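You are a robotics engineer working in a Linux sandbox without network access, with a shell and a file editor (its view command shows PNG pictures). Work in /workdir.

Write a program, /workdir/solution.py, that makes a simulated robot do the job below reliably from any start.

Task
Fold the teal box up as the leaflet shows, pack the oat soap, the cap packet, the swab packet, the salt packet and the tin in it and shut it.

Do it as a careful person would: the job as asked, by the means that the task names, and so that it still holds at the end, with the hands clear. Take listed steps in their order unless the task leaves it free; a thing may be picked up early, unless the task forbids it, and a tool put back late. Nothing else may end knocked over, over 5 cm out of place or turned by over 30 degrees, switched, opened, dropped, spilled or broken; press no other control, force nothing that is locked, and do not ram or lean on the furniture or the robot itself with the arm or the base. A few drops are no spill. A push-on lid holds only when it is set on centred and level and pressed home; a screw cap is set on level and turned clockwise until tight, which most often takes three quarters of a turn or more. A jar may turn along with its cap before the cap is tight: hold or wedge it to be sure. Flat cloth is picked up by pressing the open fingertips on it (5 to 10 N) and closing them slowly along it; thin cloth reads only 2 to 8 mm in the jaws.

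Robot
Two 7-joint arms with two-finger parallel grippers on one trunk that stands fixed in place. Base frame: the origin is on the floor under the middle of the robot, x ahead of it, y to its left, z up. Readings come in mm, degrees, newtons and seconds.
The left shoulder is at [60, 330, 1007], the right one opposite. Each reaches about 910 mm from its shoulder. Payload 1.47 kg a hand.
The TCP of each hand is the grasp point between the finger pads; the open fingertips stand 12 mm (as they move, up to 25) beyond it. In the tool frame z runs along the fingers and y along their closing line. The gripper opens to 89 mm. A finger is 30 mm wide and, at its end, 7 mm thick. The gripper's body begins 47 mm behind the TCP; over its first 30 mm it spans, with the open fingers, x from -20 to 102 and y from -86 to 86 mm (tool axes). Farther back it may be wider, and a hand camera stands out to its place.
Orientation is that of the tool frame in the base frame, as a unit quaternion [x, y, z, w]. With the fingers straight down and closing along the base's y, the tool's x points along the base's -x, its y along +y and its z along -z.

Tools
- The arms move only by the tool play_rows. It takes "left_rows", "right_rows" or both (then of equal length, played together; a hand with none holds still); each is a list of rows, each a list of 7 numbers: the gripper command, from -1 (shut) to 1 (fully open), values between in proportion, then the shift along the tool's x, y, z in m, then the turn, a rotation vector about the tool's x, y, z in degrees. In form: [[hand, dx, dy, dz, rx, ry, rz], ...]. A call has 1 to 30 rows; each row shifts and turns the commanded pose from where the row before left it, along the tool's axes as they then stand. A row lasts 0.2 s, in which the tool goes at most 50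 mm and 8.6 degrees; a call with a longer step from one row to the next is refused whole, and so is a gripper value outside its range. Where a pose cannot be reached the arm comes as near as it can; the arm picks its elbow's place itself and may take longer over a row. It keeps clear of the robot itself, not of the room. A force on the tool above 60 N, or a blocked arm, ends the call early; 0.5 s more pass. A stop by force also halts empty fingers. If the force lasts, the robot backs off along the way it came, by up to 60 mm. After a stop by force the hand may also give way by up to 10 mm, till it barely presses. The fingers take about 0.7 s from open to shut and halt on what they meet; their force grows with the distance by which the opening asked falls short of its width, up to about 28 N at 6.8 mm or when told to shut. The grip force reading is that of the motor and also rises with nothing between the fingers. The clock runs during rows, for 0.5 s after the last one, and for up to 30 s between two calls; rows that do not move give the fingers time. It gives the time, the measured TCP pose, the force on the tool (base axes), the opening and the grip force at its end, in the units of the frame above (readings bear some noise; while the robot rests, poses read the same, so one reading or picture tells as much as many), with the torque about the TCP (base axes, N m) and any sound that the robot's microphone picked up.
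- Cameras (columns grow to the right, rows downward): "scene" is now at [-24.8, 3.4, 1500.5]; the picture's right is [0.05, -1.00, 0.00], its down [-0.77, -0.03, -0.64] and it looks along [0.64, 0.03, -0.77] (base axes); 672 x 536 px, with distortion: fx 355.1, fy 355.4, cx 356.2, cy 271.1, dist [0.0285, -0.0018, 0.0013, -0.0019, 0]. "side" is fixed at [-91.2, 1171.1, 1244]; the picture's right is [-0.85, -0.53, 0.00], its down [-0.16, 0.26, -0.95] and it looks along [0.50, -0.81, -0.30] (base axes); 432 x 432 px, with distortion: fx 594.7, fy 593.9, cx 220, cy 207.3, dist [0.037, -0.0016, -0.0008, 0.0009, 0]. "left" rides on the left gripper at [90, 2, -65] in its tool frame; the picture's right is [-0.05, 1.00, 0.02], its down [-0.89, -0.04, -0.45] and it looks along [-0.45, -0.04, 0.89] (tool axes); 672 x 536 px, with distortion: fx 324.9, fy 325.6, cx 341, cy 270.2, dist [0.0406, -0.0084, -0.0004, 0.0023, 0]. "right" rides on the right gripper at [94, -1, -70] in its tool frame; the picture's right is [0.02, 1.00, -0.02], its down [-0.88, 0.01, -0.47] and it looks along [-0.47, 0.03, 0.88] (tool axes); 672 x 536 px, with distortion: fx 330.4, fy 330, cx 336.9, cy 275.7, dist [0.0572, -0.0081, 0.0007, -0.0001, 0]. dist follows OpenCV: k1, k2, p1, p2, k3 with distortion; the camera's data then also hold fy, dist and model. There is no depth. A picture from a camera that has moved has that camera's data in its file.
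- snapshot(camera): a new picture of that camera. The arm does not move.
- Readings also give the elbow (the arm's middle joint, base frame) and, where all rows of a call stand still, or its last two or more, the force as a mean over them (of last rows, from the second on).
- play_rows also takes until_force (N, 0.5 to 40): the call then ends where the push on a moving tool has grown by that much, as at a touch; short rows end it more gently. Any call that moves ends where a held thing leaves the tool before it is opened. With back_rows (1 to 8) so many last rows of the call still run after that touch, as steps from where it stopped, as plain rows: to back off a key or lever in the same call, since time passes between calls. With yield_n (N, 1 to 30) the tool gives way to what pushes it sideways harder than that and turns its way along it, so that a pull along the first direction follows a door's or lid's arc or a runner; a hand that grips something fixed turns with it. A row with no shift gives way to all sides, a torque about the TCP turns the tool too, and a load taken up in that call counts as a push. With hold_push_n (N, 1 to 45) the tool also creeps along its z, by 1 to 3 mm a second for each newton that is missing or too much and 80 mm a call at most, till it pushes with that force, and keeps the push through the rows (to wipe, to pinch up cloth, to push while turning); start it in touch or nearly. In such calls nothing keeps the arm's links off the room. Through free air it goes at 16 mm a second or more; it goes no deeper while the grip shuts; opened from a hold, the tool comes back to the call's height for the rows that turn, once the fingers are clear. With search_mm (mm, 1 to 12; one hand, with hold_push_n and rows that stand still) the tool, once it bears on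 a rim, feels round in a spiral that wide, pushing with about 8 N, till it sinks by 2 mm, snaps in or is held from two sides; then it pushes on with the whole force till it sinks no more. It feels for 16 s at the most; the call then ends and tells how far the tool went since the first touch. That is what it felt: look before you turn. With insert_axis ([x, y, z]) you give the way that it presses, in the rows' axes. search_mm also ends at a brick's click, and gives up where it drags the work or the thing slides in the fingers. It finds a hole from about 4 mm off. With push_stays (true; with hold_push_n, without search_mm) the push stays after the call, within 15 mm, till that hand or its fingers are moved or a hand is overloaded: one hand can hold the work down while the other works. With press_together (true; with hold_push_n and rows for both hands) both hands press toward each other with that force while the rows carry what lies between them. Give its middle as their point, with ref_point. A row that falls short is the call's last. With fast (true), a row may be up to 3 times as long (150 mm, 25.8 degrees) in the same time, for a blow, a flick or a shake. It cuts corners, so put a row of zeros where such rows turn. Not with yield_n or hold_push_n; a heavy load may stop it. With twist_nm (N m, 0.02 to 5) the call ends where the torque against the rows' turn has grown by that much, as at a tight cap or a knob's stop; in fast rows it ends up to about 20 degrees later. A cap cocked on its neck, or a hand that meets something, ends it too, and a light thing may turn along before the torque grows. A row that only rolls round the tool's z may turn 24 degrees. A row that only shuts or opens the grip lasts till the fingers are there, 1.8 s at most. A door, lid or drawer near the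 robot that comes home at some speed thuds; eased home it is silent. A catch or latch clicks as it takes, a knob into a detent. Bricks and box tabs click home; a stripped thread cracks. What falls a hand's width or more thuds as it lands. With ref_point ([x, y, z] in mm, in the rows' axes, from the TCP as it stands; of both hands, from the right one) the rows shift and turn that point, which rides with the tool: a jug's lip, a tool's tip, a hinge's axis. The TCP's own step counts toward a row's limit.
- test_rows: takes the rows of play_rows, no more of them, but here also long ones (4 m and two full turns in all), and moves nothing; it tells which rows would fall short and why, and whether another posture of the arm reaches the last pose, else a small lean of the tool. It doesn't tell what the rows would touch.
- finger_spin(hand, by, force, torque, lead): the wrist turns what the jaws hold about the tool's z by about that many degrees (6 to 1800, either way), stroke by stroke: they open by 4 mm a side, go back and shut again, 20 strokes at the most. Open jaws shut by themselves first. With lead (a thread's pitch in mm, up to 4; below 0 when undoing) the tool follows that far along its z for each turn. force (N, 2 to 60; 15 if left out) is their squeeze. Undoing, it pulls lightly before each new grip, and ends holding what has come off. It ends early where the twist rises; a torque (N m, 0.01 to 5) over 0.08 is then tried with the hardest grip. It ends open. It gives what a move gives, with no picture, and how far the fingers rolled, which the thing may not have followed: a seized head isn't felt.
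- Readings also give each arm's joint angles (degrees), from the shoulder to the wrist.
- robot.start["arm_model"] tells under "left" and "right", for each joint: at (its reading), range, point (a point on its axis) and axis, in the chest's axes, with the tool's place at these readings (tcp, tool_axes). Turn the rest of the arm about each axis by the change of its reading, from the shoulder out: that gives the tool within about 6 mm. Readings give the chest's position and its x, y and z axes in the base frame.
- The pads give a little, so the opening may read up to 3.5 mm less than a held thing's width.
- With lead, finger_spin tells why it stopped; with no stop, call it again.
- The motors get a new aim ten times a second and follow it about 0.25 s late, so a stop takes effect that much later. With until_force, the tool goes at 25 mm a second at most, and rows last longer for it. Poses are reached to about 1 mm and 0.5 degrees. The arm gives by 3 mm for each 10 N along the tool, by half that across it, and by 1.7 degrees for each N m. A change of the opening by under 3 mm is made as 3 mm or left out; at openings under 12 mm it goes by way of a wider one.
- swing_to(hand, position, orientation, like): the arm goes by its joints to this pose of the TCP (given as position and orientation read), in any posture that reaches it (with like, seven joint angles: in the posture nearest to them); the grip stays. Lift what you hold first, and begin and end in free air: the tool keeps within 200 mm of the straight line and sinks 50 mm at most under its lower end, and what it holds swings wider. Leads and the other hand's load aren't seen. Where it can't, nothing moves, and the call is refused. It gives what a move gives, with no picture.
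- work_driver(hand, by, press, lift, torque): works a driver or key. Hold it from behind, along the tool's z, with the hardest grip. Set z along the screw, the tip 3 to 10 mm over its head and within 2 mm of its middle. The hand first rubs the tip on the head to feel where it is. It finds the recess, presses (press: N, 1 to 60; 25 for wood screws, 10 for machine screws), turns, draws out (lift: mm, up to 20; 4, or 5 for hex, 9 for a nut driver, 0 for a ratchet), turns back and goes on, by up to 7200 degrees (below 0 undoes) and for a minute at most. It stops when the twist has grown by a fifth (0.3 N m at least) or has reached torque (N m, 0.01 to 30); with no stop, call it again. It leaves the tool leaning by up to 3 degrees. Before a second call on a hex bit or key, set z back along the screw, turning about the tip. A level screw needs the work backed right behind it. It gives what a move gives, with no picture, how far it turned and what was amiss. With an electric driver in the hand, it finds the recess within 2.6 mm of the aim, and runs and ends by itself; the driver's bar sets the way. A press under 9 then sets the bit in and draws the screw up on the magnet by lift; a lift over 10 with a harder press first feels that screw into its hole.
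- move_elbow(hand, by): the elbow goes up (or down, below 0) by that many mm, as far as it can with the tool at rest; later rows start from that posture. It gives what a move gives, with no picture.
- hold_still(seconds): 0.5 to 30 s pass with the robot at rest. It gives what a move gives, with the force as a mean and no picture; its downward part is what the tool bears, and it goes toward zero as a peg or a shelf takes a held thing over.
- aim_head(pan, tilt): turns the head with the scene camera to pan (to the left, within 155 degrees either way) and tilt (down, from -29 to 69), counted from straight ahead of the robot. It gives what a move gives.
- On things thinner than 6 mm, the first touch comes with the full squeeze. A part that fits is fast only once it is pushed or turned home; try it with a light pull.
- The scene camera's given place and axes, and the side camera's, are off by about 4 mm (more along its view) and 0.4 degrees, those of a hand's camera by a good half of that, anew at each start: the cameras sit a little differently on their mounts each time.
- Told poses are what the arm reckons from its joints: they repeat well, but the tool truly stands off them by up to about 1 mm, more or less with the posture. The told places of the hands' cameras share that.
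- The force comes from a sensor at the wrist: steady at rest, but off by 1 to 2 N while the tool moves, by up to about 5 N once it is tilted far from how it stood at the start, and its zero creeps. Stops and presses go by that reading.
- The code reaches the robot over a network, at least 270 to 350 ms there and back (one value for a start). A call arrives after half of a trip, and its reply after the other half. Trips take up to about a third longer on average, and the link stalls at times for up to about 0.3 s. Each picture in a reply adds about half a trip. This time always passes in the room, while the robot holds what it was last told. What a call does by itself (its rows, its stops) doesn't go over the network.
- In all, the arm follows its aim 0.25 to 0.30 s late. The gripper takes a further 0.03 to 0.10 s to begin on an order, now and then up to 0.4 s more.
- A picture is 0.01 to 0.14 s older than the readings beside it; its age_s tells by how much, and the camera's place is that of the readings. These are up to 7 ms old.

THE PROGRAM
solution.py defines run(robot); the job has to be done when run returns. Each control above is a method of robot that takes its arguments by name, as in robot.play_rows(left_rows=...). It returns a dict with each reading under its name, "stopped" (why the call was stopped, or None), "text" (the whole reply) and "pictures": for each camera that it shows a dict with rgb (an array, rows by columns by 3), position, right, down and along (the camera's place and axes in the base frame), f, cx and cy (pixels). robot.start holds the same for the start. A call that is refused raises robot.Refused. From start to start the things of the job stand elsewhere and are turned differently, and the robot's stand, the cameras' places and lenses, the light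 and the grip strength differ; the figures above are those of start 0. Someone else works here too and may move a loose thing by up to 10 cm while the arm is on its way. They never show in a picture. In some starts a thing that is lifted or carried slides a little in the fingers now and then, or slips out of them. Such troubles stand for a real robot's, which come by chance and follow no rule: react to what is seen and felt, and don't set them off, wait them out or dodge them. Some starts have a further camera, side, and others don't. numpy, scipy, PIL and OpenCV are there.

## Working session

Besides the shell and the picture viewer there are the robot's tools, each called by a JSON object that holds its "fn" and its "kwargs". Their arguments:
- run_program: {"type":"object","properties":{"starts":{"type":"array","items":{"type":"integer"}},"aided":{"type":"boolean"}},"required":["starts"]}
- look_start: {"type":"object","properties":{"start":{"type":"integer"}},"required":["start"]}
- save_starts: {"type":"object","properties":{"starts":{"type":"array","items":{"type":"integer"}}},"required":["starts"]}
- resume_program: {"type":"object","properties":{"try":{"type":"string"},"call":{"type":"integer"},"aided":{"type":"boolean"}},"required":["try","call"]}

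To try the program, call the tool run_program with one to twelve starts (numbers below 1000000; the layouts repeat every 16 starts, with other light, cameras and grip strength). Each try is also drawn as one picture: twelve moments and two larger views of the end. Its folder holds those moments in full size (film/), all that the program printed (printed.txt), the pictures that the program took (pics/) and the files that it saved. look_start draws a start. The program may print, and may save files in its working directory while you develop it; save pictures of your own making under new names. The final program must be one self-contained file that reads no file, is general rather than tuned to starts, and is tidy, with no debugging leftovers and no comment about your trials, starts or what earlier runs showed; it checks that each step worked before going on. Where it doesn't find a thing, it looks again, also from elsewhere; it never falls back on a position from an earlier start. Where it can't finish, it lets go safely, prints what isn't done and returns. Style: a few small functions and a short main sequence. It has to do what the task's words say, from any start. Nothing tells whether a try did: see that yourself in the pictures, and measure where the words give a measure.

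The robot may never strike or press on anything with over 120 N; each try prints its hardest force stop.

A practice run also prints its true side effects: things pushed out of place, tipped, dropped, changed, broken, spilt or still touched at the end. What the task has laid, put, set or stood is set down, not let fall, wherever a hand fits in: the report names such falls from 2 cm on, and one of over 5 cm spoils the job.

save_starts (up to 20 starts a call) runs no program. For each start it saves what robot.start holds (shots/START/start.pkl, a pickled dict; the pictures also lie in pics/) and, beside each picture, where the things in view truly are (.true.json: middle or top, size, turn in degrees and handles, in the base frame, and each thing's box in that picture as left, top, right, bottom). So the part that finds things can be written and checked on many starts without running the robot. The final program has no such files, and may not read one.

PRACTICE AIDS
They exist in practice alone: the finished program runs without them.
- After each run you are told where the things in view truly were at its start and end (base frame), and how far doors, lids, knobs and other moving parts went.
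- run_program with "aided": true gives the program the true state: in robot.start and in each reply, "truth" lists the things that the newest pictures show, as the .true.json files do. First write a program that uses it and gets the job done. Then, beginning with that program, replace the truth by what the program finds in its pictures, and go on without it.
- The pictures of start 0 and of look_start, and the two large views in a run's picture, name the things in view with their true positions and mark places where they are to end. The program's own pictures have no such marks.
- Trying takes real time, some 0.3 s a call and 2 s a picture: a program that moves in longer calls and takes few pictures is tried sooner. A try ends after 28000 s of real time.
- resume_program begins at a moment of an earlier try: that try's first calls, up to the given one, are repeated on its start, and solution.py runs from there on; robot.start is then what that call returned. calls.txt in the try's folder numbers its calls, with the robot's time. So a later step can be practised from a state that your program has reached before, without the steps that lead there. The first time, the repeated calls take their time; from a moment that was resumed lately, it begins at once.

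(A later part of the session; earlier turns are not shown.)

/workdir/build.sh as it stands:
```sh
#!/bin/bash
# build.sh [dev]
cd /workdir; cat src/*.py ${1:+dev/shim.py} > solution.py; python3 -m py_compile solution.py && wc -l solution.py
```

```bash
cd /workdir && cat src/2_vision.py src/3_box.py
```

```text
# ---------------------------------------------------------------- cameras


class Frame(namedtuple('Frame', 'origin yaw flip', defaults=(0, 1))):
    """A level frame; with flip -1 its y axis is mirrored."""

    @property
    def axes(self):
        return spin(UP, self.yaw).as_matrix() * (1, self.flip, 1)

    def world(self, points):
        return self.origin + np.asarray(points, float) @ self.axes.T

    def local(self, points):
        return (points - self.origin) @ self.axes

    def moved(self, shift, turn=0):
        return Frame(self.world(shift), self.yaw + self.flip * turn, self.flip)

    def pose(self, point, turn, at=TIP, gap=0, pace=SLOW):
        mirror = (1, self.flip, 1)
        return Pose(self.world(point), Rot.from_matrix(self.axes @ turn.as_matrix() * mirror), at * mirror, gap, pace)

    def grid(self, xs, ys):
        return self.world(np.stack(np.meshgrid(xs, ys, 0, indexing='ij'), -1)[:, :, 0])


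class View:
    """A picture, with its camera's error (shift, turn, zoom and the tilt of its arm) and colour gains."""

    def __init__(self, picture, error, gains):
        self.picture, self.error, self.gains = picture, error, gains
        self.rgb = cv2.GaussianBlur(picture['rgb'].astype(np.float32), (0, 0), .7)

    def tint(self, burn=1):
        """The colours apart from their brightness; a burnt-out channel counts so many times."""
        red, green, blue = cv2.split(self.rgb * np.float32(self.gains * np.interp(self.rgb, (236, 248), (1, burn))) + 1)
        return np.dstack([red - blue, 2 * green - red - blue]) / (red + green + blue)[..., None]

    def lines(self):
        """The edges in the picture, as vectors of their strength and twice their direction."""
        light = np.log(self.rgb + 20)
        runs = cv2.Sobel(light, -1, 0, 1) - 1j * cv2.Sobel(light, -1, 1, 0)
        strength = np.linalg.norm(runs, axis=2) + 1e-6
        lines = np.pad(((runs ** 2).sum(2) * np.tanh(2 * strength) / strength ** 2)[4:-4, 4:-4], 4)
        return np.dstack([lines.real, lines.imag])

    def edges(self):
        return np.linalg.norm(self.lines(), axis=2)

    def project(self, points):
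        camera = self.picture
        axes = spin((*self.error[7:], 0), 1).apply([camera[axis] for axis in ('right', 'down', 'along')])
        seen = (points - camera['position']) @ (spin(self.error[3:6], 1).as_matrix() @ axes).T + self.error[:3]
        flat = seen[..., :2] / np.maximum(seen[..., 2:], 1)
        k1, k2, p1, p2, _ = camera['dist']
        square = np.minimum((flat ** 2).sum(-1, keepdims=True), 3)
        scale = 1 + self.error[6] + k1 * square + k2 * square ** 2 + 2 * np.clip(flat, -2, 2) @ vec([p2], [p1])
        return (flat * scale + square * (p2, p1)) * (camera['f'], camera['fy']) + (camera['cx'], camera['cy'])

    def sample(self, image, points):
        return pick(image, self.project(points))

    def along(self, lines, points, runs):
        """How strongly the lines at these points run in these directions."""
        run = np.angle((self.project(points + runs) - self.project(points)) @ (1, 1j))
        return (self.sample(lines, points) @ (1, 1j) / np.exp(2j * run)).real

    def cover(self, faces):
        """The part of the picture that these faces take up."""
        mask = np.zeros(self.rgb.shape[:2], np.float32)
        for face in faces:
            cv2.fillPoly(mask, [np.int32(np.clip(self.project(face), -5000, 5000) * 16)], 1, shift=4)
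        return mask


def pick(image, pixels):
    return cv2.remap(image, np.float32(np.clip(pixels, -9, 9999)), None, cv2.INTER_LINEAR,
                     borderMode=cv2.BORDER_REPLICATE)


def rim(faces, spacing):
    """Points along the faces' edges, and the edges' directions there."""
    edges = [(a, b - a) for face in faces for a, b in zip(face, np.roll(face, -1, 0))]
    marks = [(a + f * run, run / np.linalg.norm(run)) for a, run in edges
             for f in steps(0, 1, spacing / np.linalg.norm(run))[1:-1]]
    return np.swapaxes(marks, 0, 1)


def match(plan, cell, faces, yaws, border):
    """Per cell of a top view: how well the faces stand out there, and at which yaw."""
    half = int((np.linalg.norm(np.vstack(faces), axis=1).max() + border) / cell) + 1
    scores = []
    for yaw in yaws:
        inside = np.zeros((2 * half + 1,) * 2, np.uint8)
        for face in faces:
            corners = spin(UP, yaw).apply(face)[:, 1::-1] / cell + half
            cv2.fillPoly(inside, [np.int32(corners * 16)], 1, shift=4)
        around = (cv2.distanceTransform(1 - inside, cv2.DIST_L2, 3) * cell <= border) - inside
        scores.append(cv2.filter2D(plan, -1, inside / inside.sum() - around / around.sum()))
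    return np.max(scores, 0), np.asarray(yaws)[np.argmax(scores, 0)]


def best(scores):
    return np.unravel_index(np.argmax(scores), np.shape(scores))


def trace(view, image, frame, faces, reach):
    """Points of the faces' silhouette, its normals, and where the image falls off along them."""
    points, runs = rim(faces, 4)
    pixels = view.project(frame.world(points))
    normals = (view.project(frame.world(points + runs)) - pixels) @ vec((0, 1), (-1, 0))
    normals /= np.linalg.norm(normals, axis=1, keepdims=True) + 1e-9
    offsets = np.arange(-reach - 2, reach + 2.1, .25)
    cover = pick(view.cover(map(frame.world, faces)), pixels[:, None] + normals[:, None] * vec([-2.5], [2.5]))
    facing = cover[:, 0] - cover[:, 1]
    normals *= np.sign(facing)[:, None]
    profile = pick(image, pixels[:, None] + normals[:, None] * offsets[:, None])
    falls = profile[:, :-12] - profile[:, 12:] + profile[:, 4:-8] - profile[:, 8:-4]
    found = offsets[6:-6][falls.argmax(1)]
    good = (abs(facing) > .9) & (abs(found) < reach) & np.all((pixels > 4) & (pixels < vec(*image.shape[::-1]) - 5), 1)
    good &= falls.max(1) > .3 * np.percentile(image, 99.5)
    return points[good], normals[good], (pixels + found[:, None] * normals)[good]


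def misfits(views, traces, frame):
    return np.concatenate([((view.project(frame.world(points)) - found) * normals).sum(1)
                           for view, (points, normals, found) in zip(views, traces)])


def align(views, images, frame, faces, errors=(), find_height=False):
    """The frame in which the faces fit the views, and how many rim points agree.

    The camera errors that are given are adjusted along with it.
    """
    def apply(guess):
        for error, share in zip(errors, guess[4:].reshape(-1, len(CAMERA_ERROR))):
            error[:] = share * CAMERA_ERROR
        return frame.moved(guess[:3] * (1, 1, find_height), guess[3])

    def residuals(guess):
        return np.r_[np.arctan(misfits(views, traces, apply(guess))), .05 * guess[:4], 2 * guess[4:]]

    guess = np.zeros(4 + len(errors) * len(CAMERA_ERROR))
    for reach in 16, 8, 4, 2.5:
        traces = [trace(view, image, frame, faces, reach) for view, image in zip(views, images)]
        guess = least_squares(residuals, np.r_[0, 0, 0, 0, guess[4:]], method='lm', ftol=1e-5).x
        frame = apply(guess)
    return frame, int((abs(misfits(views, traces, frame)) < 1.5).sum())


# ---------------------------------------------------------------- the box

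CARD = 1.6
TEAL = vec(63, 123, 117)
DESK_HEIGHT = 750           # only where the search begins
LID_RESTS = (32, 0), (40, 22), (85, 55), (90, 90)    # back wall and lid: open, fallen back, ajar, shut
SIDES = 'far side', 'near side'
Panel = namedtuple('Panel', 'parent hinge out length corners')


def panel(parent, hinge, out, *profile):
    """A panel of the flat blank; its profile is (depth, from, to) from the hinge outward."""
    frame = Frame(vec(*hinge, 0), out)
    corners = [(depth, start, 0) for depth, start, _ in profile] + [(depth, end, 0) for depth, _, end in profile[::-1]]
    return Panel(parent, frame.origin, out, profile[-1][0], frame.world(corners))


def mirrored(right, parent):
    return Panel(parent, right.hinge * (-1, 1, 1), 180 - right.out, right.length, right.corners * (-1, 1, 1))


PANELS = {
    'floor': panel(None, (0, -88.3), 90, (0, -83.4, 83.4), (174.3, -83.4, 83.4)),
    'far side': panel('floor', (83.4, 0), 0, (0, -85.8, 83.6), (53.1, -85.8, 83.6)),
    'far front ear': panel('far side', (83.4, -85.8), -90, (0, 1, 52.4), (38, 1, 52.4), (58.5, 1, 42)),
    'far back ear': panel('far side', (83.4, 83.6), 90, (0, -52.4, -1), (38, -52.4, -1), (58.5, -42, -1)),
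    'front wall': panel('floor', (0, -88.3), -90, (0, -83.4, 83.4), (54, -83.4, 83.4)),
    'wall top': panel('front wall', (0, -142.3), -90, (0, -80.3, 80.3), (4.9, -80.3, 80.3)),
    'inner wall': panel('wall top', (0, -147.2), -90, (0, -80.3, 80.3), (51.5, -78, 78)),
    'back wall': panel('floor', (0, 86), 90, (0, -83.4, 83.4), (54.1, -83.4, 83.4)),
    'lid': panel('back wall', (0, 140.1), 90, (0, -80.3, 80.3), (166.7, -80.3, 80.3)),
    'far wing': panel('lid', (80.3, 0), 0, (0, 146, 301.5), (10, 148, 298), (19, 153, 295), (30, 167, 291),
                      (46.2, 197, 285.5)),
    'flap': panel('lid', (0, 306.8), 90, (0, -75, 75), (46.2, -64, 64)),
}
PANELS.update({name.replace('far', 'near'): mirrored(far, far.parent.replace('far', 'near'))
               for name, far in PANELS.items() if 'far' in name})


def creases(name):
    """The panels whose creases lie between a panel and the floor."""
    return [] if name == 'floor' else [name, *creases(PANELS[name].parent)]


def box_faces(angles, names=PANELS):
    """The corners of the panels, with the creases at these angles."""
    faces = []
    for name in names:
        face = PANELS[name].corners
        for hinged in creases(name):
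            part = PANELS[hinged]
            face = part.hinge + spin(vec(*ray(part.out - 90), 0), angles.get(hinged, 0)).apply(face - part.hinge)
        faces.append(face)
    return faces


def tealness(view):
    teal = view.rgb @ np.float32((-1, .6, .4))
    return np.clip(teal + 15, 0, None) / (np.percentile(teal, 99) + 16)


def find_box(view, start, guesses, turn):
    """The rough place of the box, anywhere on the table, and the guess at its angles that fits best."""
    grid = Frame(start.origin * UP).grid(np.arange(100, 1100, 6), np.arange(-700, 700, 6))
    finds = []
    for angles in guesses:
        frame = start
        for _ in range(2):    # what stands up looks different once the box has moved
            lens = view.picture['position'] - frame.origin
            faces = [frame.world(face) - frame.origin for face in box_faces(angles)]
            shadows = [lens + (face - lens) * lens[2] / (lens[2] - face[:, 2:]) for face in faces]
            scores, turns = match(view.sample(tealness(view), grid), 6, shadows, range(-turn, turn, 3), 25)
            spot = best(scores)
            frame = Frame(grid[spot], nearest(frame.yaw + turns[spot], 0), frame.flip)
        finds.append((scores[spot], frame, angles))
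    score, *found = max(finds, key=lambda find: find[0])
    if score < .35:
        raise Trouble('the box is not in view')
    return found


def likeness(view, shapes):
    """For each list of faces: how well the view shows their edges, with teal inside."""
    lines, scores = cv2.GaussianBlur(view.lines(), (0, 0), 1.2), []
    for faces in shapes:
        inside = view.sample(view.rgb, rim([.85 * face + .15 * face.mean(0) for face in faces], 5)[:1])
        scores.append(view.along(lines, *rim(faces, 3)[:, None]).mean() - np.mean(inside @ (1, -.7, 0) > 15))
    return vec(*scores)


def overflow(views, frame, faces):
    """The teal just outside the faces' silhouette, as a share of that just inside."""
    outer = inner = 1
    for view in views:
        cover, teal = view.cover(map(frame.world, faces)), tealness(view) > .6
        beyond, within = (cv2.distanceTransform(np.uint8(cover == side), cv2.DIST_L2, 3)[teal] for side in (0, 1))
        outer, inner = outer + np.sum((3 < beyond) & (beyond < 12)), inner + np.sum((0 < within) & (within < 9))
    return outer / inner


class Box:
    """The box on the table: its frame, the angles of its creases and the hands' roles."""

    def __init__(self, rig, site, frame):
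        self.rig, self.site, self.frame = rig, site, frame
        self.rear, self.front = rig.arms[::frame.flip]
        self.angles, self.overfold = dict.fromkeys(PANELS, 0), dict.fromkeys(PANELS, 0)
        self.packed = {}    # the things in it, in its own frame
        self.misfit = .2    # how far the views may differ from this model

    def pose(self, *details, **more):
        return self.frame.pose(*details, **more)

    def locate(self, leeway=np.inf, slack=0):
        """Fit the frame to what the cameras show now."""
        cameras = [arm.name for arm in self.rig.arms if self.frame.local(arm.where(LENS))[2] > 75]
        views, faces = [*map(self.rig.look, ['scene', *cameras])], box_faces(self.angles)
        frame, agreeing = align(views, [*map(tealness, views)], self.frame, faces)
        if (overflow(views, frame, faces) > self.misfit + slack
                or agreeing < 120 or np.linalg.norm(frame.origin - self.frame.origin) > leeway):
            raise Trouble('the box is not as expected')
        self.frame = frame
        return views

    def overlook(self, slack=0):
        """Locate the box with both hands looking in from above its ends."""
        for arm in self.front, self.rear:
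            with suppress(self.rig.robot.Refused):
                self.stand_by(arm, 0, 215)
        return self.locate(slack=slack)

    def search(self, name):
        """After a mishap, find the box anew, and the angles of the panel that was in work."""
        self.rig.withdraw()
        self.misfit += .07
        rests = LID_RESTS if name in creases('lid') else ()
        guesses = [self.angles] + [{**self.angles, 'back wall': wall, 'lid': lid} for wall, lid in rests]
        self.frame, self.angles = find_box(self.rig.look('scene'), self.frame, guesses, 39)
        views = self.overlook(np.inf)
        for hinged in creases(name if name in PANELS else 'back wall')[::-1]:
            self.measure(hinged, views)
        self.locate(slack=.15)

    def measure(self, name, views):
        """The angle of a panel's crease that fits the views best."""
        moving = [other for other in PANELS if other == name or name in creases(other) and self.angles[other] > -10]
        angles = np.arange(-30, 109, 1.5)
        shapes = [[*map(self.frame.world, box_faces({**self.angles, name: angle}, moving))] for angle in angles]
        self.angles[name] = angles[np.argmax(sum(likeness(view, shapes) for view in views))]
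        return self.angles[name]

    def check(self, arm, name, wanted, slack=10):
        """Look at a fold from two heights; if it is short, the next try folds it further."""
        views = []
        for height in 110, 170:
            self.lift(arm, height)
            views.append(self.rig.look(arm.name))
        if 'side' in PANELS[name].parent:    # an ear pulls its side outward
            self.measure(PANELS[name].parent, views)
        lack = wanted - self.measure(name, views)
        if lack > slack:
            self.overfold[name] += 5 * (lack < 30)
            raise Trouble(f'the {name} sprang back too far')

    def lift(self, arm, height=110):
        arm.rise(self.frame.origin[2] + height)

    def stand_by(self, arm, heading=None, distance=330):
        """Take a hand back to its own end of the box."""
        end = 1 if arm is self.rear else -1
        rest = self.pose((0, 75 + distance * end, 240), tool(90 * end if heading is None else heading))
        if self.frame.local(arm.where())[2] < 200:
            self.lift(arm, 130)
            arm.follow(arm.moved(rest.point - arm.where(), pace=FAST))
        arm.settle(rest)

    def visit(self, arm, pose, height=110):
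        """Come down to a pose from above."""
        self.lift(arm, height)
        arm.follow(*[pose._replace(point=vec(*pose.point[:2], self.frame.origin[2] + level), pace=FAST)
                     for level in (height, height - 30)])
        arm.feel_to(pose)

    def pin(self, arm, x, y, lean=28):
        """Hold the card down with shut fingers, leaning away from the other hand."""
        away = 90 if arm is self.rear else -90
        self.visit(arm, self.pose((x, y, 8), tool(away, lean, away), TOE))
        arm.press(min(32, 28 / np.linalg.norm(arm.give(UP))))    # a stretched arm bears less
        self.locate(10)
```

```bash
cd /workdir && cat src/4_table.py src/6_pack.py src/7_main.py
```

```text
# ---------------------------------------------------------------- the table and the things

LEAFLET = vec((0, 214, 0), (0, -214, 0), (154, -214, 261), (154, 214, 261))
THING_HEIGHT = 19
SURE, FAINT = .58, .38      # how well a picture matches a thing

# A thing's usual size, the share by which that may differ, the width of its printed border and
# how far under its size the jaws aim; then its tint, and how far the light may shift that.
Kind = namedtuple('Kind', 'length width play border squeeze tint spread')
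KINDS = {
    'oat soap': Kind(63, 43, .08, 4, 5.2, (.24, .12), .14),
    'cap packet': Kind(50, 50, .005, 4, 4.2, (.105, -.12), .11),
    'swab packet': Kind(76, 34, .08, 0, 4.3, (.025, .005), .11),
    'salt packet': Kind(56, 40, .08, 4, 4, (-.045, -.17), .115),
    'tin': Kind(45, 45, .08, 4, 4, (.39, -.06), .175),
}


def find_table(scene, close_views, blank):
    """A frame on the table's near edge, and how far the table goes to either side."""
    lines = [view.lines() * (cv2.dilate(tealness(view), np.ones((7, 7))) < .5)[..., None]
             for view in (scene, *close_views)]
    finds = []
    for yaw in np.arange(-16, 16, .25):
        frame = Frame((blank.origin[2] - CARD / 2) * UP, yaw)
        depths = np.arange(210, frame.local(blank.world((0, 75, 0)))[0] - 20)
        grid = frame.grid(depths, np.arange(-560, 560, 10))
        seen = [view.along(image, grid, frame.axes[:, 1]).mean(1) for view, image in zip((scene, *close_views), lines)]
        scores = seen[0] * (np.mean(seen[1:], 0).clip(0) + .03)
        finds.append((scores.max(), frame.moved((depths[scores.argmax()], 0, 0))))
    table, edges = max(finds, key=lambda find: find[0])[1], np.linalg.norm(lines[0], axis=2)
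    sides = []
    for across in np.arange(-400, -860, -2), np.arange(400, 860, 2):
        lines = np.percentile(scene.sample(edges, table.grid(np.arange(20, 500, 10), across)), 25, 0)
        sides.append(across[np.argmax(lines > .3 * lines.max() + .7 * np.median(lines[:50]))])
    return table, sides


def find_leaflet(view, table):
    edges, points = cv2.GaussianBlur(view.edges(), (0, 0), 1), rim([LEAFLET], 25)[0]
    places = table.grid(np.arange(260, 520, 5), np.arange(-400, 400, 5)).reshape(-1, 1, 3)
    yaws = np.arange(-30, 31, 1.5)
    turn, place = best([view.sample(edges, places + spin(UP, yaw).apply(points)).mean(1) for yaw in yaws])
    return Frame(places[place, 0], yaws[turn])


Thing = namedtuple('Thing', 'score name frame length width')


def footprint(thing):
    if thing.name == 'tin':
        return vec(*[(*ray(angle), 0) for angle in range(0, 360, 45)]) * thing.width / 2
    return vec((1, 1, 0), (-1, 1, 0), (-1, -1, 0), (1, -1, 0)) * (thing.length / 2, thing.width / 2, 0)


def spot_thing(view, name, centre, radius, rivals=()):
    """Where four edges of the thing's size close round its colour, near a point, and no rival fits better."""
    kind, span, finds = KINDS[name], np.arange(-radius, radius), []
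    light, straight = np.log(view.rgb + 20), .4 if name == 'tin' else .85
    tinted = np.max([weight * np.exp(-(np.linalg.norm(tint - full * vec(*kind.tint), axis=2) / kind.spread) ** 4)
                     for tint in map(view.tint, (1, 1.2, 1.45))
                     for full, weight in ((1.1, 1), (.85, 1), (.55, .6))], 0)    # glare pales it
    tinted = np.float32(tinted * np.interp(view.rgb.max(2), (50, 110), (0, 1)))

    def mean(image, length, width):
        return cv2.blur(image, (int(width) | 1, int(length) | 1))

    for yaw in range(-90, 90, 3):
        grid = Frame(centre, yaw).grid(span, span)
        pixels = view.project(grid + THING_HEIGHT * UP)
        slopes = [np.linalg.norm(slope, axis=2) for slope in np.gradient(pick(light, pixels), axis=(0, 1))]
        ends = mean(np.tanh(15 * slopes[0]), 0, straight * kind.width)
        sides = mean(np.tanh(15 * slopes[1]), straight * kind.length, 0)
        colour = mean(pick(tinted, pixels), *vec(*kind[:2]) * max(straight, .7))
        claimed = [np.linalg.norm(grid - rival.frame.origin, axis=2) < 25 for rival in rivals]
        for scale in np.arange(.9, 1.11, .034):
            long, wide = (round(scale * size / 2) for size in kind[:2])
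            scores = colour * (np.roll(ends, long, 0) * np.roll(ends, -long, 0)
                               * np.roll(sides, wide, 1) * np.roll(sides, -wide, 1)) ** .25
            for rival, near in zip(rivals, claimed):
                scores[near & (scores < rival.score)] = 0
            spot = best(scores)
            finds.append(Thing(scores[spot], name, Frame(grid[spot], yaw), scale * kind.length, scale * kind.width))
    return max(finds, key=lambda thing: thing.score)


def outer_width(view, thing, heading, width):
    """A thing's width across a heading, where a printed border may have passed for its edge."""
    top, kind = Frame(thing.frame.origin + THING_HEIGHT * UP, heading), KINDS[thing.name]
    reaches, outer = width / 2 + np.arange(-4, kind.border, .25), 0
    for side in 1, -1:
        profile = view.sample(view.rgb, top.grid(range(-12, 13), side * reaches)).mean(0)
        change = np.linalg.norm(np.gradient(np.log(profile + 20), axis=0), axis=1)
        outer += reaches[change >= .35 * change.max()].max()
    usual = min(kind[:2], key=lambda size: abs(size - width))
    return np.clip(outer if outer > width + 1.5 else width, usual * (1 - kind.play), usual * (1 + kind.play))


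def find_things(view, grid, hidden):
    """Rough places of the things: printed blobs on a 3 mm grid over the table, told apart by tint."""
    pixels = view.project(grid + THING_HEIGHT / 2 * UP)
    free = pick(cv2.dilate(np.maximum(hidden, tealness(view) > .5), np.ones((3, 3))), pixels) < .1
    plan = pick(view.rgb, pixels)
    tints = cv2.GaussianBlur(pick(view.tint(), pixels), (0, 0), 2)
    plan[~free] = np.median(plan[free], 0)
    change = np.log((plan + 20) / (cv2.medianBlur(np.uint8(plan), 51) + 20.))
    odd = np.tanh(9 * np.linalg.norm(change - .8 * change.mean(2, keepdims=True), axis=2)) * free
    printed = cv2.GaussianBlur(pick(view.edges(), pixels) * free, (0, 0), 5)
    places, costs = [], []
    for _ in range(10):
        blobs = cv2.GaussianBlur(odd, (0, 0), 5, borderType=cv2.BORDER_CONSTANT) * printed ** .7
        spot = best(blobs)
        places.append(grid[spot])
        costs.append([np.linalg.norm(tints[spot] - kind.tint) / kind.spread - 2 * np.log(blobs[spot] + .01)
                      for kind in KINDS.values()])
        odd[np.linalg.norm(grid - grid[spot], axis=2) < 42] = 0
    return dict(zip(KINDS, vec(*places)[linear_sum_assignment(np.transpose(costs))[1]]))


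# ---------------------------------------------------------------- picking and placing

Site = namedtuple('Site', 'table sides leaflet station places')
Grasp = namedtuple('Grasp', 'cost pose width awry room')

# Where each thing goes in the box: x, y, and whether the jaws take it by its ends.
SLOTS = {'oat soap': (-48, -25, True), 'cap packet': (-35, 46, False), 'swab packet': (41, -28, False),
         'salt packet': (0, -27, True), 'tin': (35, 46, False)}


@cache
def hand_shape(gap):
    """Points on the edges of the hand and its camera, in the tool frame."""
    finger, knuckle = gap / 2, 52 + .38 * gap
    flank = vec((15, finger + 7, 24), (15, finger + 12, 14), (15, finger + 15, -28), (15, knuckle, -36),
                (22, knuckle, -65), (45, 40, -85), (40, 40, -260))
    flank = np.vstack([flank, flank[::-1] * (-1, 1, 1)])
    camera = vec((30, 23, -60), (110, 23, -58), (121, 23, -80), (40, 23, -110))
    return rim([shape * (1, side, 1) for shape in (flank, camera) for side in (1, -1)], 8)[0]


def search_table(box):
    """Rough places of all the things, from the head's camera."""
    box.rig.withdraw()
    scene, (table, (right, left), leaflet, *_) = box.rig.look('scene'), box.site
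    hidden = scene.cover([leaflet.world(LEAFLET), leaflet.world(LEAFLET * (1.25, 1, 0))])
    return find_things(scene, table.grid(np.arange(6, 600, 3), np.arange(right + 20, left - 20, 3)), hidden)


def look_down_at(rig, place):
    """The arm on that side, and its camera's view of the place from above."""
    arm, other = rig.arms[::1 if place[1] > 0 else -1]
    other.park()
    offset = (place - arm.shoulder)[:2]
    heading = bearing(offset) + arm.side * np.interp(np.linalg.norm(offset), (350, 550), (80, 0))
    arm.settle(Pose(place + 400 * UP, tool(heading, LENS_TILT, heading + 180), LENS))
    arm.follow(arm.moved(gap=89))
    return arm, rig.look(arm.name)


def likely_places(box, name):
    """Where to look for a thing, and how good a likeness has to be there."""
    yield box.site.places[name], SURE
    yield search_table(box)[name], SURE
    for place in box.frame.origin, *box.site.table.grid((110, 270), np.arange(-500, 501, 200)).reshape(-1, 3):
        yield place, SURE
    yield box.site.places[name], FAINT
    yield search_table(box)[name], FAINT


def find_thing(box, name):
    """The arm that is over the thing, the thing and its neighbours."""
    for place, least in likely_places(box, name):
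        for _ in range(2):
            arm, view = look_down_at(box.rig, place)
            others = [spot_thing(view, other, at, 80) for other, at in box.site.places.items()
                      if other != name and np.linalg.norm(at - place) < 200]
            thing = spot_thing(view, name, place, 170, others)
            if thing.score < least or box.site.table.local(thing.frame.origin)[0] < 0:
                break
            if np.linalg.norm(thing.frame.origin - place) < 50:
                box.site.places[name] = thing.frame.origin
                return arm, thing, [other for other in others if other.score > FAINT
                                    and np.linalg.norm(other.frame.origin - thing.frame.origin) > 25]
            place = thing.frame.origin
    raise Trouble(f'the {name} is nowhere to be seen')


def obstacles(box, others):
    leaflet = box.site.leaflet
    faces = [leaflet.world(LEAFLET * (1, share, 1)) for share in np.linspace(.04, 1, 13)]
    faces += [leaflet.world([(0, y, 0), (154, y, 261), (193, y, 0)]) for y in (-170, 170)]
    faces += [other.frame.world(footprint(other) + z * UP) for other in others for z in (8, 19)]
    walls = rim(box_faces(box.angles), 5)[0]
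    return np.vstack([rim(faces, 5)[0], box.frame.world(walls[walls[:, 2] > 5])])


def choose_grasp(arm, thing, around):
    """The best grasp: upright, wide open and as the slot asks, if room and reach allow."""
    styles = [(pitch, 22, 0, 4) for pitch in range(-35, 31, 5)] + [(0, 13, aside, 10) for aside in (-8, 0, 8)]
    grasps, around = [], KDTree(around)
    for quarter, (pitch, play, aside, height) in product(range(0, 360, 15 if thing.name == 'tin' else 90), styles):
        ends = quarter % 180 == 90 and thing.length > thing.width
        width, heading = thing.length if ends else thing.width, thing.frame.yaw + quarter
        pose = Pose(thing.frame.origin + (height + (6, 15) @ abs(ray(pitch))) * UP, tool(heading, pitch, heading),
                    vec(aside, 0, finger_length(width) - 6), min(width + play, 89))
        tcp = pose.point - pose.turn.apply(pose.at)
        if arm.stretch(tcp, pose.turn) > 633 or not arm.can_turn_to(pose):
            continue
        swept = np.vstack([hand_shape(pose.gap) - rise * UP for rise in range(0, 280, 40)]
                          + [hand_shape(width - 8), hand_shape(width - 26)])    # no wall may come between the jaws
        room = min(30, around.query(tcp + pose.turn.apply(swept), distance_upper_bound=30)[0].min())
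        awry = abs(pitch) + 20 * (ends != SLOTS[thing.name][2])
        cost = (awry + height + abs(aside) + np.interp(room, (0, 5, 15, 30), (250, 60, 2, 0)) + 6 * max(0, width - 72)
                + (pose.turn * arm.turn.inv()).magnitude() / 3.5)
        grasps.append(Grasp(cost, pose, width, awry, room))
    if not grasps:
        raise Trouble(f'the {thing.name} is out of reach')
    return min(grasps, key=lambda grasp: grasp.cost)


def pick_up(arm, thing, pose, width):
    shaft = -pose.turn.apply(UP)
    arm.follow(*[pose._replace(point=pose.point + shaft * rise / shaft[2], pace=FAST) for rise in (280, 150, 60)])
    view = arm.rig.look(arm.name)
    again = spot_thing(view, thing.name, thing.frame.origin, 70)
    if again.score < .3 or np.linalg.norm(again.frame.origin - thing.frame.origin) > 18:
        raise Trouble(f'the {thing.name} has moved')
    width = outer_width(view, again, lean_and_heading(pose.turn)[1], width)
    arm.feel_to(pose)
    for squeeze in KINDS[thing.name].squeeze + 3.05 * np.arange(3):    # by the least steps: cartons crush
        arm.follow(arm.moved(gap=width - squeeze), dwell=.8, heed_slips=False)
        if arm.read('grasp_force') > 1.7:
            return
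    raise Trouble(f'the jaws missed the {thing.name}')


def raised(route, around):
    """A route's poses, raised in a single arch over whatever is in the way of the hand and its load."""
    load = Frame(TIP).grid(range(-40, 41, 10), (-25, 0, 25)).reshape(-1, 3)
    shape, plan = np.vstack([hand_shape(route[0][2]), load]), KDTree(around[:, :2])
    lifts = []
    for tcp, turn, _ in route:
        points = tcp + turn.apply(shape)
        pairs = KDTree(points[:, :2]).sparse_distance_matrix(plan, 14, output_type='ndarray')
        lifts.append(np.max(around[pairs['j'], 2] - points[pairs['i'], 2] + 16, initial=0))
    lifts = maximum_filter1d(lifts, 3)
    lifts = np.minimum(np.maximum.accumulate(lifts), np.maximum.accumulate(lifts[::-1])[::-1])
    return [Pose(tcp + lift * UP, turn, 0 * UP, gap, 30) for (tcp, turn, gap), lift in zip(route, lifts)]


def carry(box, arm, goal, around):
    """Take what the hand holds over a pose by the lowest way: straight, or along a lane beside the box."""
    arm.follow(arm.moved((THING_HEIGHT + 11) * UP))
    (_, start, level), (_, end, _) = box.frame.local(vec(arm.where(goal.at), goal.point))
    goal = goal._replace(point=vec(*goal.point[:2], arm.where(goal.at)[2]), gap=arm.gap, pace=20)
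    turns = arm.turn, goal.turn, box.pose(UP, tool(-90)).turn
    lanes = [[goal._replace(point=box.frame.world((x, y, level)), turn=turn) for y, turn in zip((start, end), pair)]
             for x in (90, 145, 175) for pair in product(turns, turns)]
    ways = [raised(arm.route([arm.moved(), *lane, goal]), around)
            for lane in ([], *lanes) if all(map(arm.can_turn_to, lane))]
    arm.follow(*min(ways, key=lambda way: sum(pose.point[2] - arm.tcp[2] + 10 for pose in way)))
    arm.follow(arm.moved((goal.point - arm.where(goal.at)) * (1, 1, 0)))    # small errors add up on a long way


def set_down(box, arm, grasp):
    """Lower what the hand still holds until it stands, let go of it and rise."""
    for landings in range(4):
        height = arm.where(grasp.at)[2] - grasp.point[2]
        if arm.read('grasp_force') < 1 or landings and height < 14:
            break
        if landings:    # it has come down on a wall's edge
            inward = vec(*ray(bearing(box.frame.origin - arm.where(grasp.at))), 0)
            arm.follow(arm.moved(4 * UP), arm.moved(4 * UP + inward * height / 8))
        arm.follow(arm.moved((grasp.point[2] - 6 - arm.where(grasp.at)[2]) * UP), until_force=3)
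    arm.follow(arm.moved(gap=min(89, arm.read('finger_gap') + 9)), dwell=.8)
    arm.follow(arm.moved(60 * UP))
    arm.rise(CLEAR_HEIGHT)


def outside(frame, points, x, ys):
    """How far points lie outside the strip up to x and between the ys of a frame."""
    local = frame.local(points)
    return np.hypot(np.maximum(abs(local[..., 0]) - x, 0), local[..., 1] - np.clip(local[..., 1], *ys))


def leeway(box, points):
    """How far points are from the work on the blank, on its way to the station and there."""
    station = box.site.station
    swept = [outside(frame, points, 150, (-215, 370)) for frame in between(box.frame, station)]
    return np.min([outside(box.frame, points, 180, (-40, 70)), *swept, outside(station, points, 180, (-250, 400))], 0)


def spare_spot(box, arm, name):
    table, (right, left), *_, places = box.site
    spots = table.grid(np.arange(70, 260, 10), np.arange(right + 70, left - 70, 10)).reshape(-1, 3)
    reach = np.linalg.norm((spots - arm.shoulder)[:, :2], axis=1)
    apart = np.min([np.linalg.norm(spots - at, axis=1) for other, at in places.items() if other != name], 0)
    free = (leeway(box, spots) > 70) & (300 < reach) & (reach < 690)
    costs = np.linalg.norm(spots - places[name], axis=1) + 10 * np.maximum(0, 130 - apart) + 1e4 * ~free
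    return spots[np.argmin(costs)]


def free_slot(box, thing):
    """The place and heading nearest to a thing's slot at which it fits in, along with the fingers."""
    *slot, ends = SLOTS[thing.name]
    grid = Frame(0 * UP).grid(np.arange(-120, 120), np.arange(-120, 120))
    taken = 10. * (abs(grid).max(2) > 82)
    for other in box.packed.values():
        taken += outside(other.frame, grid, other.length / 2, (-other.width / 2, other.width / 2)) == 0
    held, free = (thing.length, thing.width) if ends else (thing.width, thing.length)
    size, detour = (int(held) + 28 | 1, int(free) | 1), np.linalg.norm(grid[..., :2] - slot, axis=2)
    crowded = 3000 * cv2.GaussianBlur(taken, (0, 0), 2.5)
    turned, *spot = best([25 * ends - detour - cv2.blur(crowded, size),
                          25 * (not ends) - detour - cv2.blur(crowded, size[::-1])])
    return grid[tuple(spot)], -90 * turned


def move_thing(box, arm, thing, around, grasp, slot=None):
    """Take a thing to a slot or, if there is none or the grasp is not fit for it, to a spare spot."""
    pose = grasp.pose
    if slot and not grasp.awry:
        goal = box.pose(slot[0], tool(slot[1]), pose.at)
    else:
        goal = pose._replace(point=spare_spot(box, arm, thing.name))
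    try:
        pick_up(arm, thing, pose, grasp.width)
        carry(box, arm, goal, around)
    finally:
        box.site.places[thing.name] = vec(*arm.where(pose.at)[:2], box.site.table.origin[2])
        set_down(box, arm, pose)


def clear_away(box, name):
    for _ in range(TRIES):
        arm, thing, others = find_thing(box, name)
        if leeway(box, thing.frame.origin) > 50:
            return
        around = obstacles(box, others)
        move_thing(box, arm, thing, around, choose_grasp(arm, thing, around))
    raise Trouble(f'the {name} is still in the way')


def nudge(box, seat):
    """Press on a thing that lies against a wall of the box, and slide it inward."""
    arm, inward = box.rear, np.clip(-seat.origin / 2, -16, 16) * (1, 1, 0)
    box.stand_by(box.front)
    box.stand_by(arm)
    hold_ridge(box)
    box.visit(arm, box.pose(np.clip(seat.origin, -62, 62) + 62 * UP, tool(0)))
    arm.follow(arm.moved(-55 * UP), until_force=2)
    arm.press(5)
    arm.follow(arm.moved(box.frame.axes @ inward, pace=3))
    box.rig.withdraw()


def pack(box, name, slack=9):
    """Move a thing until it is seen in the box, clear of where the lid's wings and flap come down."""
    box.packed.pop(name, None)
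    for _ in range(TRIES):
        arm, thing, others = find_thing(box, name)
        if outside(box.frame, thing.frame.origin, 83, (-88, 86)) < 100:
            box.locate(slack=.15)
        around = obstacles(box, others)
        grasp, slot = choose_grasp(arm, thing, around), free_slot(box, thing)
        seat = Frame(box.frame.local(thing.frame.origin), box.frame.flip * (thing.frame.yaw - box.frame.yaw))
        astray = abs(vec(*seat.origin - slot[0], nearest(seat.yaw, 0, 90) * (name != 'tin'))).max()
        jutting = outside(box.frame, thing.frame.world(footprint(thing)), 76, (-77, 88)).max()
        cramped = grasp.room < 6 and abs(seat.origin).max() < 83
        if not jutting and (astray < slack or cramped):
            box.packed[name] = thing._replace(frame=seat)
            return
        if cramped:
            nudge(box, seat)
        else:
            move_thing(box, arm, thing, around, grasp, slot)
    raise Trouble(f'the {name} is not in its place')


def check_on(box, name):
    pack(box, name, np.inf)


# ---------------------------------------------------------------- the job

def find_blank(view):
    origin, yaw, _ = find_box(view, Frame(DESK_HEIGHT * UP), [{}], 180)[0]
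    rough = Frame(origin, nearest(yaw, 0, 180), 1 if -90 <= yaw < 90 else -1)
    return align([view], [tealness(view)], rough, box_faces({}), find_height=True)[0]


def feel_card(arm, view, blank):
    """The height of the card's middle, by a touch where nothing lies on it."""
    spots = blank.grid((0,), (0, 70, 140, 210))
    bare = spots[best(view.sample(cv2.blur(np.float32(tealness(view) > .5), (61, 61)), spots).round(1))]
    arm.follow(Pose(bare + 45 * UP, tool(90), pace=FAST))
    if not arm.follow(arm.moved(-80 * UP, pace=3), until_force=3):
        raise Trouble('the fingers did not reach the table')
    height = arm.where()[2] - CARD / 2
    arm.rise(CLEAR_HEIGHT)
    return height


def work_place(table, flip):
    """Along the table's edge, between the arms, with the near panels overhanging."""
    start = table.moved((108, 0, 0))
    return start.moved((0, -120 * flip - start.origin[1], CARD / 2))._replace(flip=flip)


def survey(rig):
    """Find the blank, take the table's height by touch, and tune the cameras on the blank."""
    rig.withdraw()
    rig.reply = rig.robot.aim_head(pan=0, tilt=52)
    blank, views = find_blank(rig.look('scene')), []
    middle = np.minimum(blank.world((0, 75, 390)), (560, 1e4, 1e4))
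    for arm in rig.arms:
        for heading in 90 * arm.side, -90 * arm.side:
            arm.follow(Pose(middle + (0, heading, 0), tool(heading), LENS, 89, FAST))
            views.append(rig.look(arm.name))
        if arm is rig.right:
            height = feel_card(arm, views[-1], blank)
        arm.park()
    scene = rig.look('scene')
    if np.linalg.norm(find_blank(scene).origin - blank.origin) > 12:
        raise Trouble('the blank has moved')
    blank.origin[2] = height
    every = [scene, *views]
    blank = align(every, [*map(tealness, every)], blank, box_faces({}), rig.camera_errors.values())[0]
    for view in every:    # only part of the difference is the camera's cast: the card's colour varies too
        view.gains[:] = (TEAL / np.median(view.rgb[tealness(view) > .5], 0)) ** .6
    table, sides = find_table(scene, views, blank)
    box = Box(rig, Site(table, sides, find_leaflet(scene, table), work_place(table, blank.flip), {}), blank)
    box.site.places.update(search_table(box))
    return box


def plan(box):
    """The steps of the job, in the leaflet's order."""
    # The table's edge would catch the fingers where the near side is flush with it.
    flush = abs(box.site.table.local(box.frame.world((-140, 50, 0)))[0]) < 14
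    first, second = SIDES if flush else SIDES[::-1]
    return [*[(clear_away, name) for name in KINDS], (look_over, 'box'),
            (fold_up, first), (draw_near, first), (fold_up, second),
            *[(fold_in, f'{side} {end} ear') for end in ('front', 'back') for side in ('near', 'far')],
            *[(square_up, side) for side in SIDES],
            (wedge_up, 'inner wall'), (crease, 'wall top'), (roll_over, 'inner wall'),
            (fold_up, 'far wing'), (fold_up, 'near wing'), (fold_up, 'flap'),
            (touch_up, 'far wing'), (touch_up, 'near wing'), (swing_up, 'back wall'),
            *[(step, name) for step in (pack, check_on) for name in SLOTS], (look_over, 'box'), (shut, 'lid')]


def resume(box, name):
    box.search(name)
    look_over(box, name)


def persist(robot, step, recover):
    """Take a step; where it goes wrong, recover and take it anew."""
    for failures in range(TRIES):
        try:
            if failures:
                recover()
            return step()
        except (Trouble, robot.Refused) as trouble:
            print(f'A step went wrong: {trouble}.')
    raise Trouble(f'{TRIES} tries failed')


def run(robot):
    rig, undone = Rig(robot), [(survey, 'table')]
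    try:
        box = persist(robot, partial(survey, rig), rig.withdraw)
        undone = plan(box)
        while undone:
            step, name = undone[0]
            persist(robot, partial(step, box, name), partial(resume, box, name))
            undone.pop(0)
        print('The box is folded, packed and shut.')
    except Trouble:
        print('Not done:', ', '.join(f"{step.__name__.replace('_', ' ')} the {name}" for step, name in undone))
    with suppress(Trouble):
        persist(robot, rig.withdraw, rig.wait)
```

```bash
cd /workdir && sed -n '1,34p;133,500p' src/5_fold.py
```

```text
# ---------------------------------------------------------------- folding

def slope(out, angle):
    """The direction of a panel that points `out` when flat, folded up by an angle."""
    return vec(*ray(out) * ray(angle)[0], ray(angle)[1])


def between(start, goal):
    return [start._replace(origin=start.origin + f * (goal.origin - start.origin),
                           yaw=start.yaw + f * (goal.yaw - start.yaw)) for f in np.linspace(0, 1, 15)]


def draw_near(box, name, slack=7):
    """Drag the box to the station by a side that stands."""
    def grip(frame, gap=0):
        return frame.pose((84.5 * np.sign(PANELS[name].hinge[0]), 30, 30), tool(90), gap=gap)

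    arm, station, ends = box.front, box.site.station, vec((0, -150, 0), (0, 310, 0))
    box.overlook()
    for _ in range(4):
        if np.all(abs(station.local(box.frame.world(ends)) - ends) < vec(1, 3, 1) * slack):
            return
        box.stand_by(box.rear)
        box.visit(arm, grip(box.frame, 36))
        arm.follow(grip(box.frame), dwell=1)
        arm.follow(*map(grip, between(box.frame, station)))
        arm.follow(grip(station, 36), dwell=.6)
        box.frame = station
        box.overlook()
    raise Trouble('the box does not follow the hand')


    box.check(worker, name, rest)


def touch_up(box, name):
    if box.measure(name, box.overlook()) < FOLDS[name][-1] - 9:
        fold_up(box, name)


def fold_in(box, name):
    """Sweep an ear inward, low and near its tip so that its side wall stays up."""
    def pose(a, clear=0):
        along, inward = ray(a)
        reach = (side * (.6 - 43 * inward + 8 * np.clip(4 * along, -1, 1) + clear), end * (43 * along + 15), 9)
        return box.pose(part.hinge + reach, tool(part.out))

    if box.angles[name] > 80:    # a second look has found it in
        return
    part = PANELS[name]
    side, end = np.sign(part.hinge[:2])
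    worker, helper = (box.rear, box.front)[::int(end)]
    if helper.force()[2] < 15:
        box.stand_by(worker)
        box.pin(helper, 0, -45 * end, 22)
    for angle in 155 + 3 * end + box.overfold[name] + vec(0, 10):
        box.visit(worker, pose(0, 52))
        worker.follow(*map(pose, steps(0, angle, 12)), dwell=2.4)
        worker.follow(*map(pose, steps(angle, 55, 15)), box.pose((0, 155 * end, 60), tool(part.out), pace=25))
        box.check(worker, name, 87, 12)
        if 'back' in name or box.angles[name] > 86:    # the front wall would catch on an ear that juts out
            return


def square_up(box, name):
    """Stand a side upright again after its ears have pulled it outward."""
    side = np.sign(PANELS[name].hinge[0])
    away, upright, clear = (box.pose((x * side, 40, 30), tool(90, 15, 90)) for x in (135, 90, 101))
    if box.front.force()[2] < 15:
        box.pin(box.front, 0, -45, 22)
    box.visit(box.rear, away)
    box.rear.follow(upright, dwell=.4)
    box.rear.follow(clear)
    box.check(box.rear, name, 90)


def over_front(box, way):
    """Poses over the front panels, from (y, z, lean) of the fingers' leading edge."""
    return [box.pose((0, y, z), tool(-90, lean, -90), HEEL, pace=7) for y, z, lean in way]


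def pin_for_front(box):
    if box.rear.force()[2] < 15:
        box.stand_by(box.front)
        box.pin(box.rear, 0, 55, 25)


def wedge_up(box, name):
    """Prise the inner wall up, then get under it and drive the front wall up with it."""
    wedge = (-210, 13, 24), (-172, 13, 24), (-161, 34, 28), (-138, 60, 28), (-108, 73, 28), (-81, 74, 25), (-66, 71, 15)
    pin_for_front(box)
    if sum(map(box.angles.get, creases(name))) < 20:
        prise(box, box.front, name, 0, HEEL)
    else:
        box.visit(box.front, *over_front(box, wedge[:1]))
    box.front.follow(*over_front(box, wedge), dwell=1)
    box.front.follow(*over_front(box, [(-90, 85, 20), (-160, 80, 20)]))
    box.angles.update({'wall top': 0, name: 29})
    box.check(box.front, 'front wall', 44, 15)


def crease(box, name):
    """Press on the ridge, and towards the ears, until the narrow top of the double wall lies over."""
    def bear(newtons, drag, dwell):
        arm.bear(newtons * box.frame.axes @ (0, -drag, 1), dwell)
        if box.frame.local(arm.where())[1] > -72:
            box.angles.update(dict.fromkeys(SIDES, 75))
            raise Trouble('the front wall has passed the sides')

    way = (-145, 56, 20), (-128, 57, 20), (-103, 67, 20), (-80, 67, 15), (-76, 60.5, 2)
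    arm = box.front
    for side in SIDES:
        if box.angles[side] < 80:
            square_up(box, side)
    pin_for_front(box)
    box.visit(arm, *over_front(box, [(-160, 60, 20)]))
    arm.follow(*over_front(box, way))
    for newtons in 9, 12, 22, 28:
        bear(newtons, .42, .4)
    for _ in range(8):
        ridge = arm.where()[2]
        bear(36, .3, 4)
        if arm.where()[2] > ridge - .25:
            break
    if not 51 < box.frame.local(arm.where())[2] < 56.5:
        raise Trouble(f'the {name} did not give way')
    box.angles.update({name: 52, 'inner wall': 25})
    box.check(arm, 'front wall', 50, 15)


def roll_over(box, name):
    """Close the open jaws over the double wall, which rolls the inner wall down, and press its tabs home."""
    def pose(wall, depth, lean, gap):
        point = PANELS['front wall'].hinge + (54 - depth) * slope(-90, wall) + slope(-90, wall - 90)
        return box.pose(point, tool(0, lean, -90), vec(0, max(gap, 6) / 2, finger_length(gap)), gap)

    def close(rows, dwell=0):    # a panel that snaps away from a finger passes for a slip
        box.rig.follow({arm: [pose(*row) for row in rows], box.rear: [pin]}, dwell, heed_slips=False)

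    def press_home(*forces):
        for newtons in forces:
            if not box.rig.clicks:
                arm.bear(newtons * UP, dwell=2)

    way = (30, 0, 40, 80), (55, 12, 45, 80), (88, 12, 45, 80), (89, 14, 45, 55), (90, 11, 20, 39), \
        (90, 20, 8, 33), (90, 31, 3, 27), (90, 41, 1, 16), (90, 44, 0, 16)
    pin_for_front(box)
    arm, pin = box.front, box.rear.moved()
    box.visit(arm, pose(*way[0]), 130)
    close(blend(way, 5))
    for _ in range(8):
        if arm.read('finger_gap') > 7:    # the tabs scrape over the floor
            close([(90, 44, 0, 0)], 2.4)
    press_home(20, 30, 36, 40)
    arm.follow(arm.eased()._replace(pace=4))
    arm.follow(arm.moved(gap=24), dwell=.6)
    box.angles.update({'wall top': 90, name: 90})
    box.check(arm, 'front wall', 90)
    box.visit(arm, box.pose((0, -86, 60), tool(-90)))
    press_home(15, 25, 35, 40, 40, 40)
    if not box.rig.clicks:
        raise Trouble('the tabs did not click home')


def hold_ridge(box):
    """Pin the front wall with an edge of the fingers' end that lies almost level across its top."""
    box.visit(box.front, box.pose((0, -82, 66), tool(35, 31, -70)), 125)
    box.front.press(15)
    box.locate(8)


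def behind_lid(box, way):
    """Poses behind the lid, from (angle, distance, lean) about the back wall's crease."""
    return [box.pose(PANELS['back wall'].hinge + distance * slope(90, angle), tool(90, lean, 90), HEEL, pace=14)
            for angle, distance, lean in way]


UNDER_LID = (32, 300, 28), (8, 270, 28), (7, 205, 28), (25, 185, 40), (50, 170, 50), (75, 160, 40)


def swing_up(box, name):
    """Crease the back wall by swinging the lid on its near wing, then push it upright."""
    def grip(angle, gap=0, up=0):
        swing = spin((1, 0, 0), angle)
        return box.pose(PANELS['back wall'].hinge + swing.apply((-78.5, 129, 18 + up)),
                        swing * spin((0, 1, 0), 6) * tool(90, 24, 90), gap=gap)

    arm, start = box.rear, max(box.angles[name], 0)
    box.stand_by(arm)
    hold_ridge(box)
    box.visit(arm, grip(start, 36), 110 + 3 * start)
    arm.follow(grip(start), dwell=1)
    arm.follow(*map(grip, steps(start, 70, 4)), dwell=2)
    arm.follow(*map(grip, steps(70, 27, 4)))
    arm.follow(grip(27, 36), dwell=1)
    arm.follow(grip(27, 36, 50), *behind_lid(box, [(50, 270, 10), *UNDER_LID, (97, 160, 20)]), dwell=3)
    arm.follow(*behind_lid(box, [(70, 170, 40), (45, 190, 45), (22, 215, 35), (22, 290, 30)]))
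    box.angles[name] = 32
    if box.measure(name, box.overlook(np.inf)) < 20:
        raise Trouble(f'the {name} sprang back too far')


def on_lid(angle, along, inside=-1):
    """A point by the lid, which has swung by an angle from lying flat, on the upright back wall."""
    return PANELS['back wall'].hinge + 54 * UP + along * slope(90, angle) + inside * slope(90, angle + 90)


def over_lid(box, angles, along, leans):
    return [box.pose(on_lid(angle, along), tool(90, np.interp(angle, angles, leans), 90), HEEL, pace=8)
            for angle in steps(*angles, 3)]


def tuck_flap(box):
    """The rear fingers' end lies flat on the lid's root, which holds the box and sets the lid's angle.

    The front fingers push the flap's tip past the front wall, and it slides in along them.
    """
    def rock(start, end):
        rear.follow(*[Pose(rear.tcp + rear.turn.apply(TIP), box.pose(UP, tool(90, 180 - angle, 90)).turn)
                      for angle in steps(start, end, 1)], dwell=1)

    def steer(flap, clear=0):
        tip = on_lid(158, *((166.7, 0) + 46.2 * ray(flap)))
        return box.pose(tip - (0, clear, 13), tool(-90, np.interp(flap, (70, 100), (-8, 2)), -90), HEEL)

    rear, front = box.rear, box.front
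    rock(153, 158)
    rear.press(20)
    if box.frame.local(rear.where())[2] < 45:
        raise Trouble('the lid got away from the fingers')
    front.follow(*over_front(box, [(-125, 40, 30), (-157, 82, 30)]))
    front.feel_to(steer(45, 30), *map(steer, steps(45, 100, 5)))
    rock(158, 172)
    front.follow(steer(100, 70))
    rock(172, 179)
    rear.follow(rear.eased(1.2), rear.moved(40 * UP))


def shut(box, name):
    """Push the lid over, with the front fingers as a stop for the box; tuck its flap in and press it down."""
    arm = box.rear
    box.stand_by(arm)
    if box.angles[name] < 80:
        above, stop = over_front(box, [(-122, 80, 30), (-89.5, 35, 30)])
        box.visit(box.front, above)
        box.front.feel_to(stop)
        arm.follow(*behind_lid(box, [*UNDER_LID, (88, 160, 25), (86, 73, 27)]), *over_lid(box, (90, 153), 17, (27, 27)))
        tuck_flap(box)
    arm.follow(*over_lid(box, (160, 181.5), 102, (10, 0)), dwell=3)
    arm.follow(arm.moved(30 * UP, pace=4))
    box.lift(arm, 200)
    box.angles = dict.fromkeys(PANELS, 90)
    views = box.overlook(np.inf)
    if overflow(views, box.frame, box_faces(box.angles)) > .1 or box.measure(name, views) < 84:
        raise Trouble(f'the {name} sprang open again')
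```

```bash
cd /workdir && ./build.sh && cp -r src tmp/src_121 && md5sum solution.py && grep -c "truth\|Spy" solution.py
```

```text
1449 solution.py
1243277e4fe6253e43a8a0f6b0aa6ec6  solution.py
0
```

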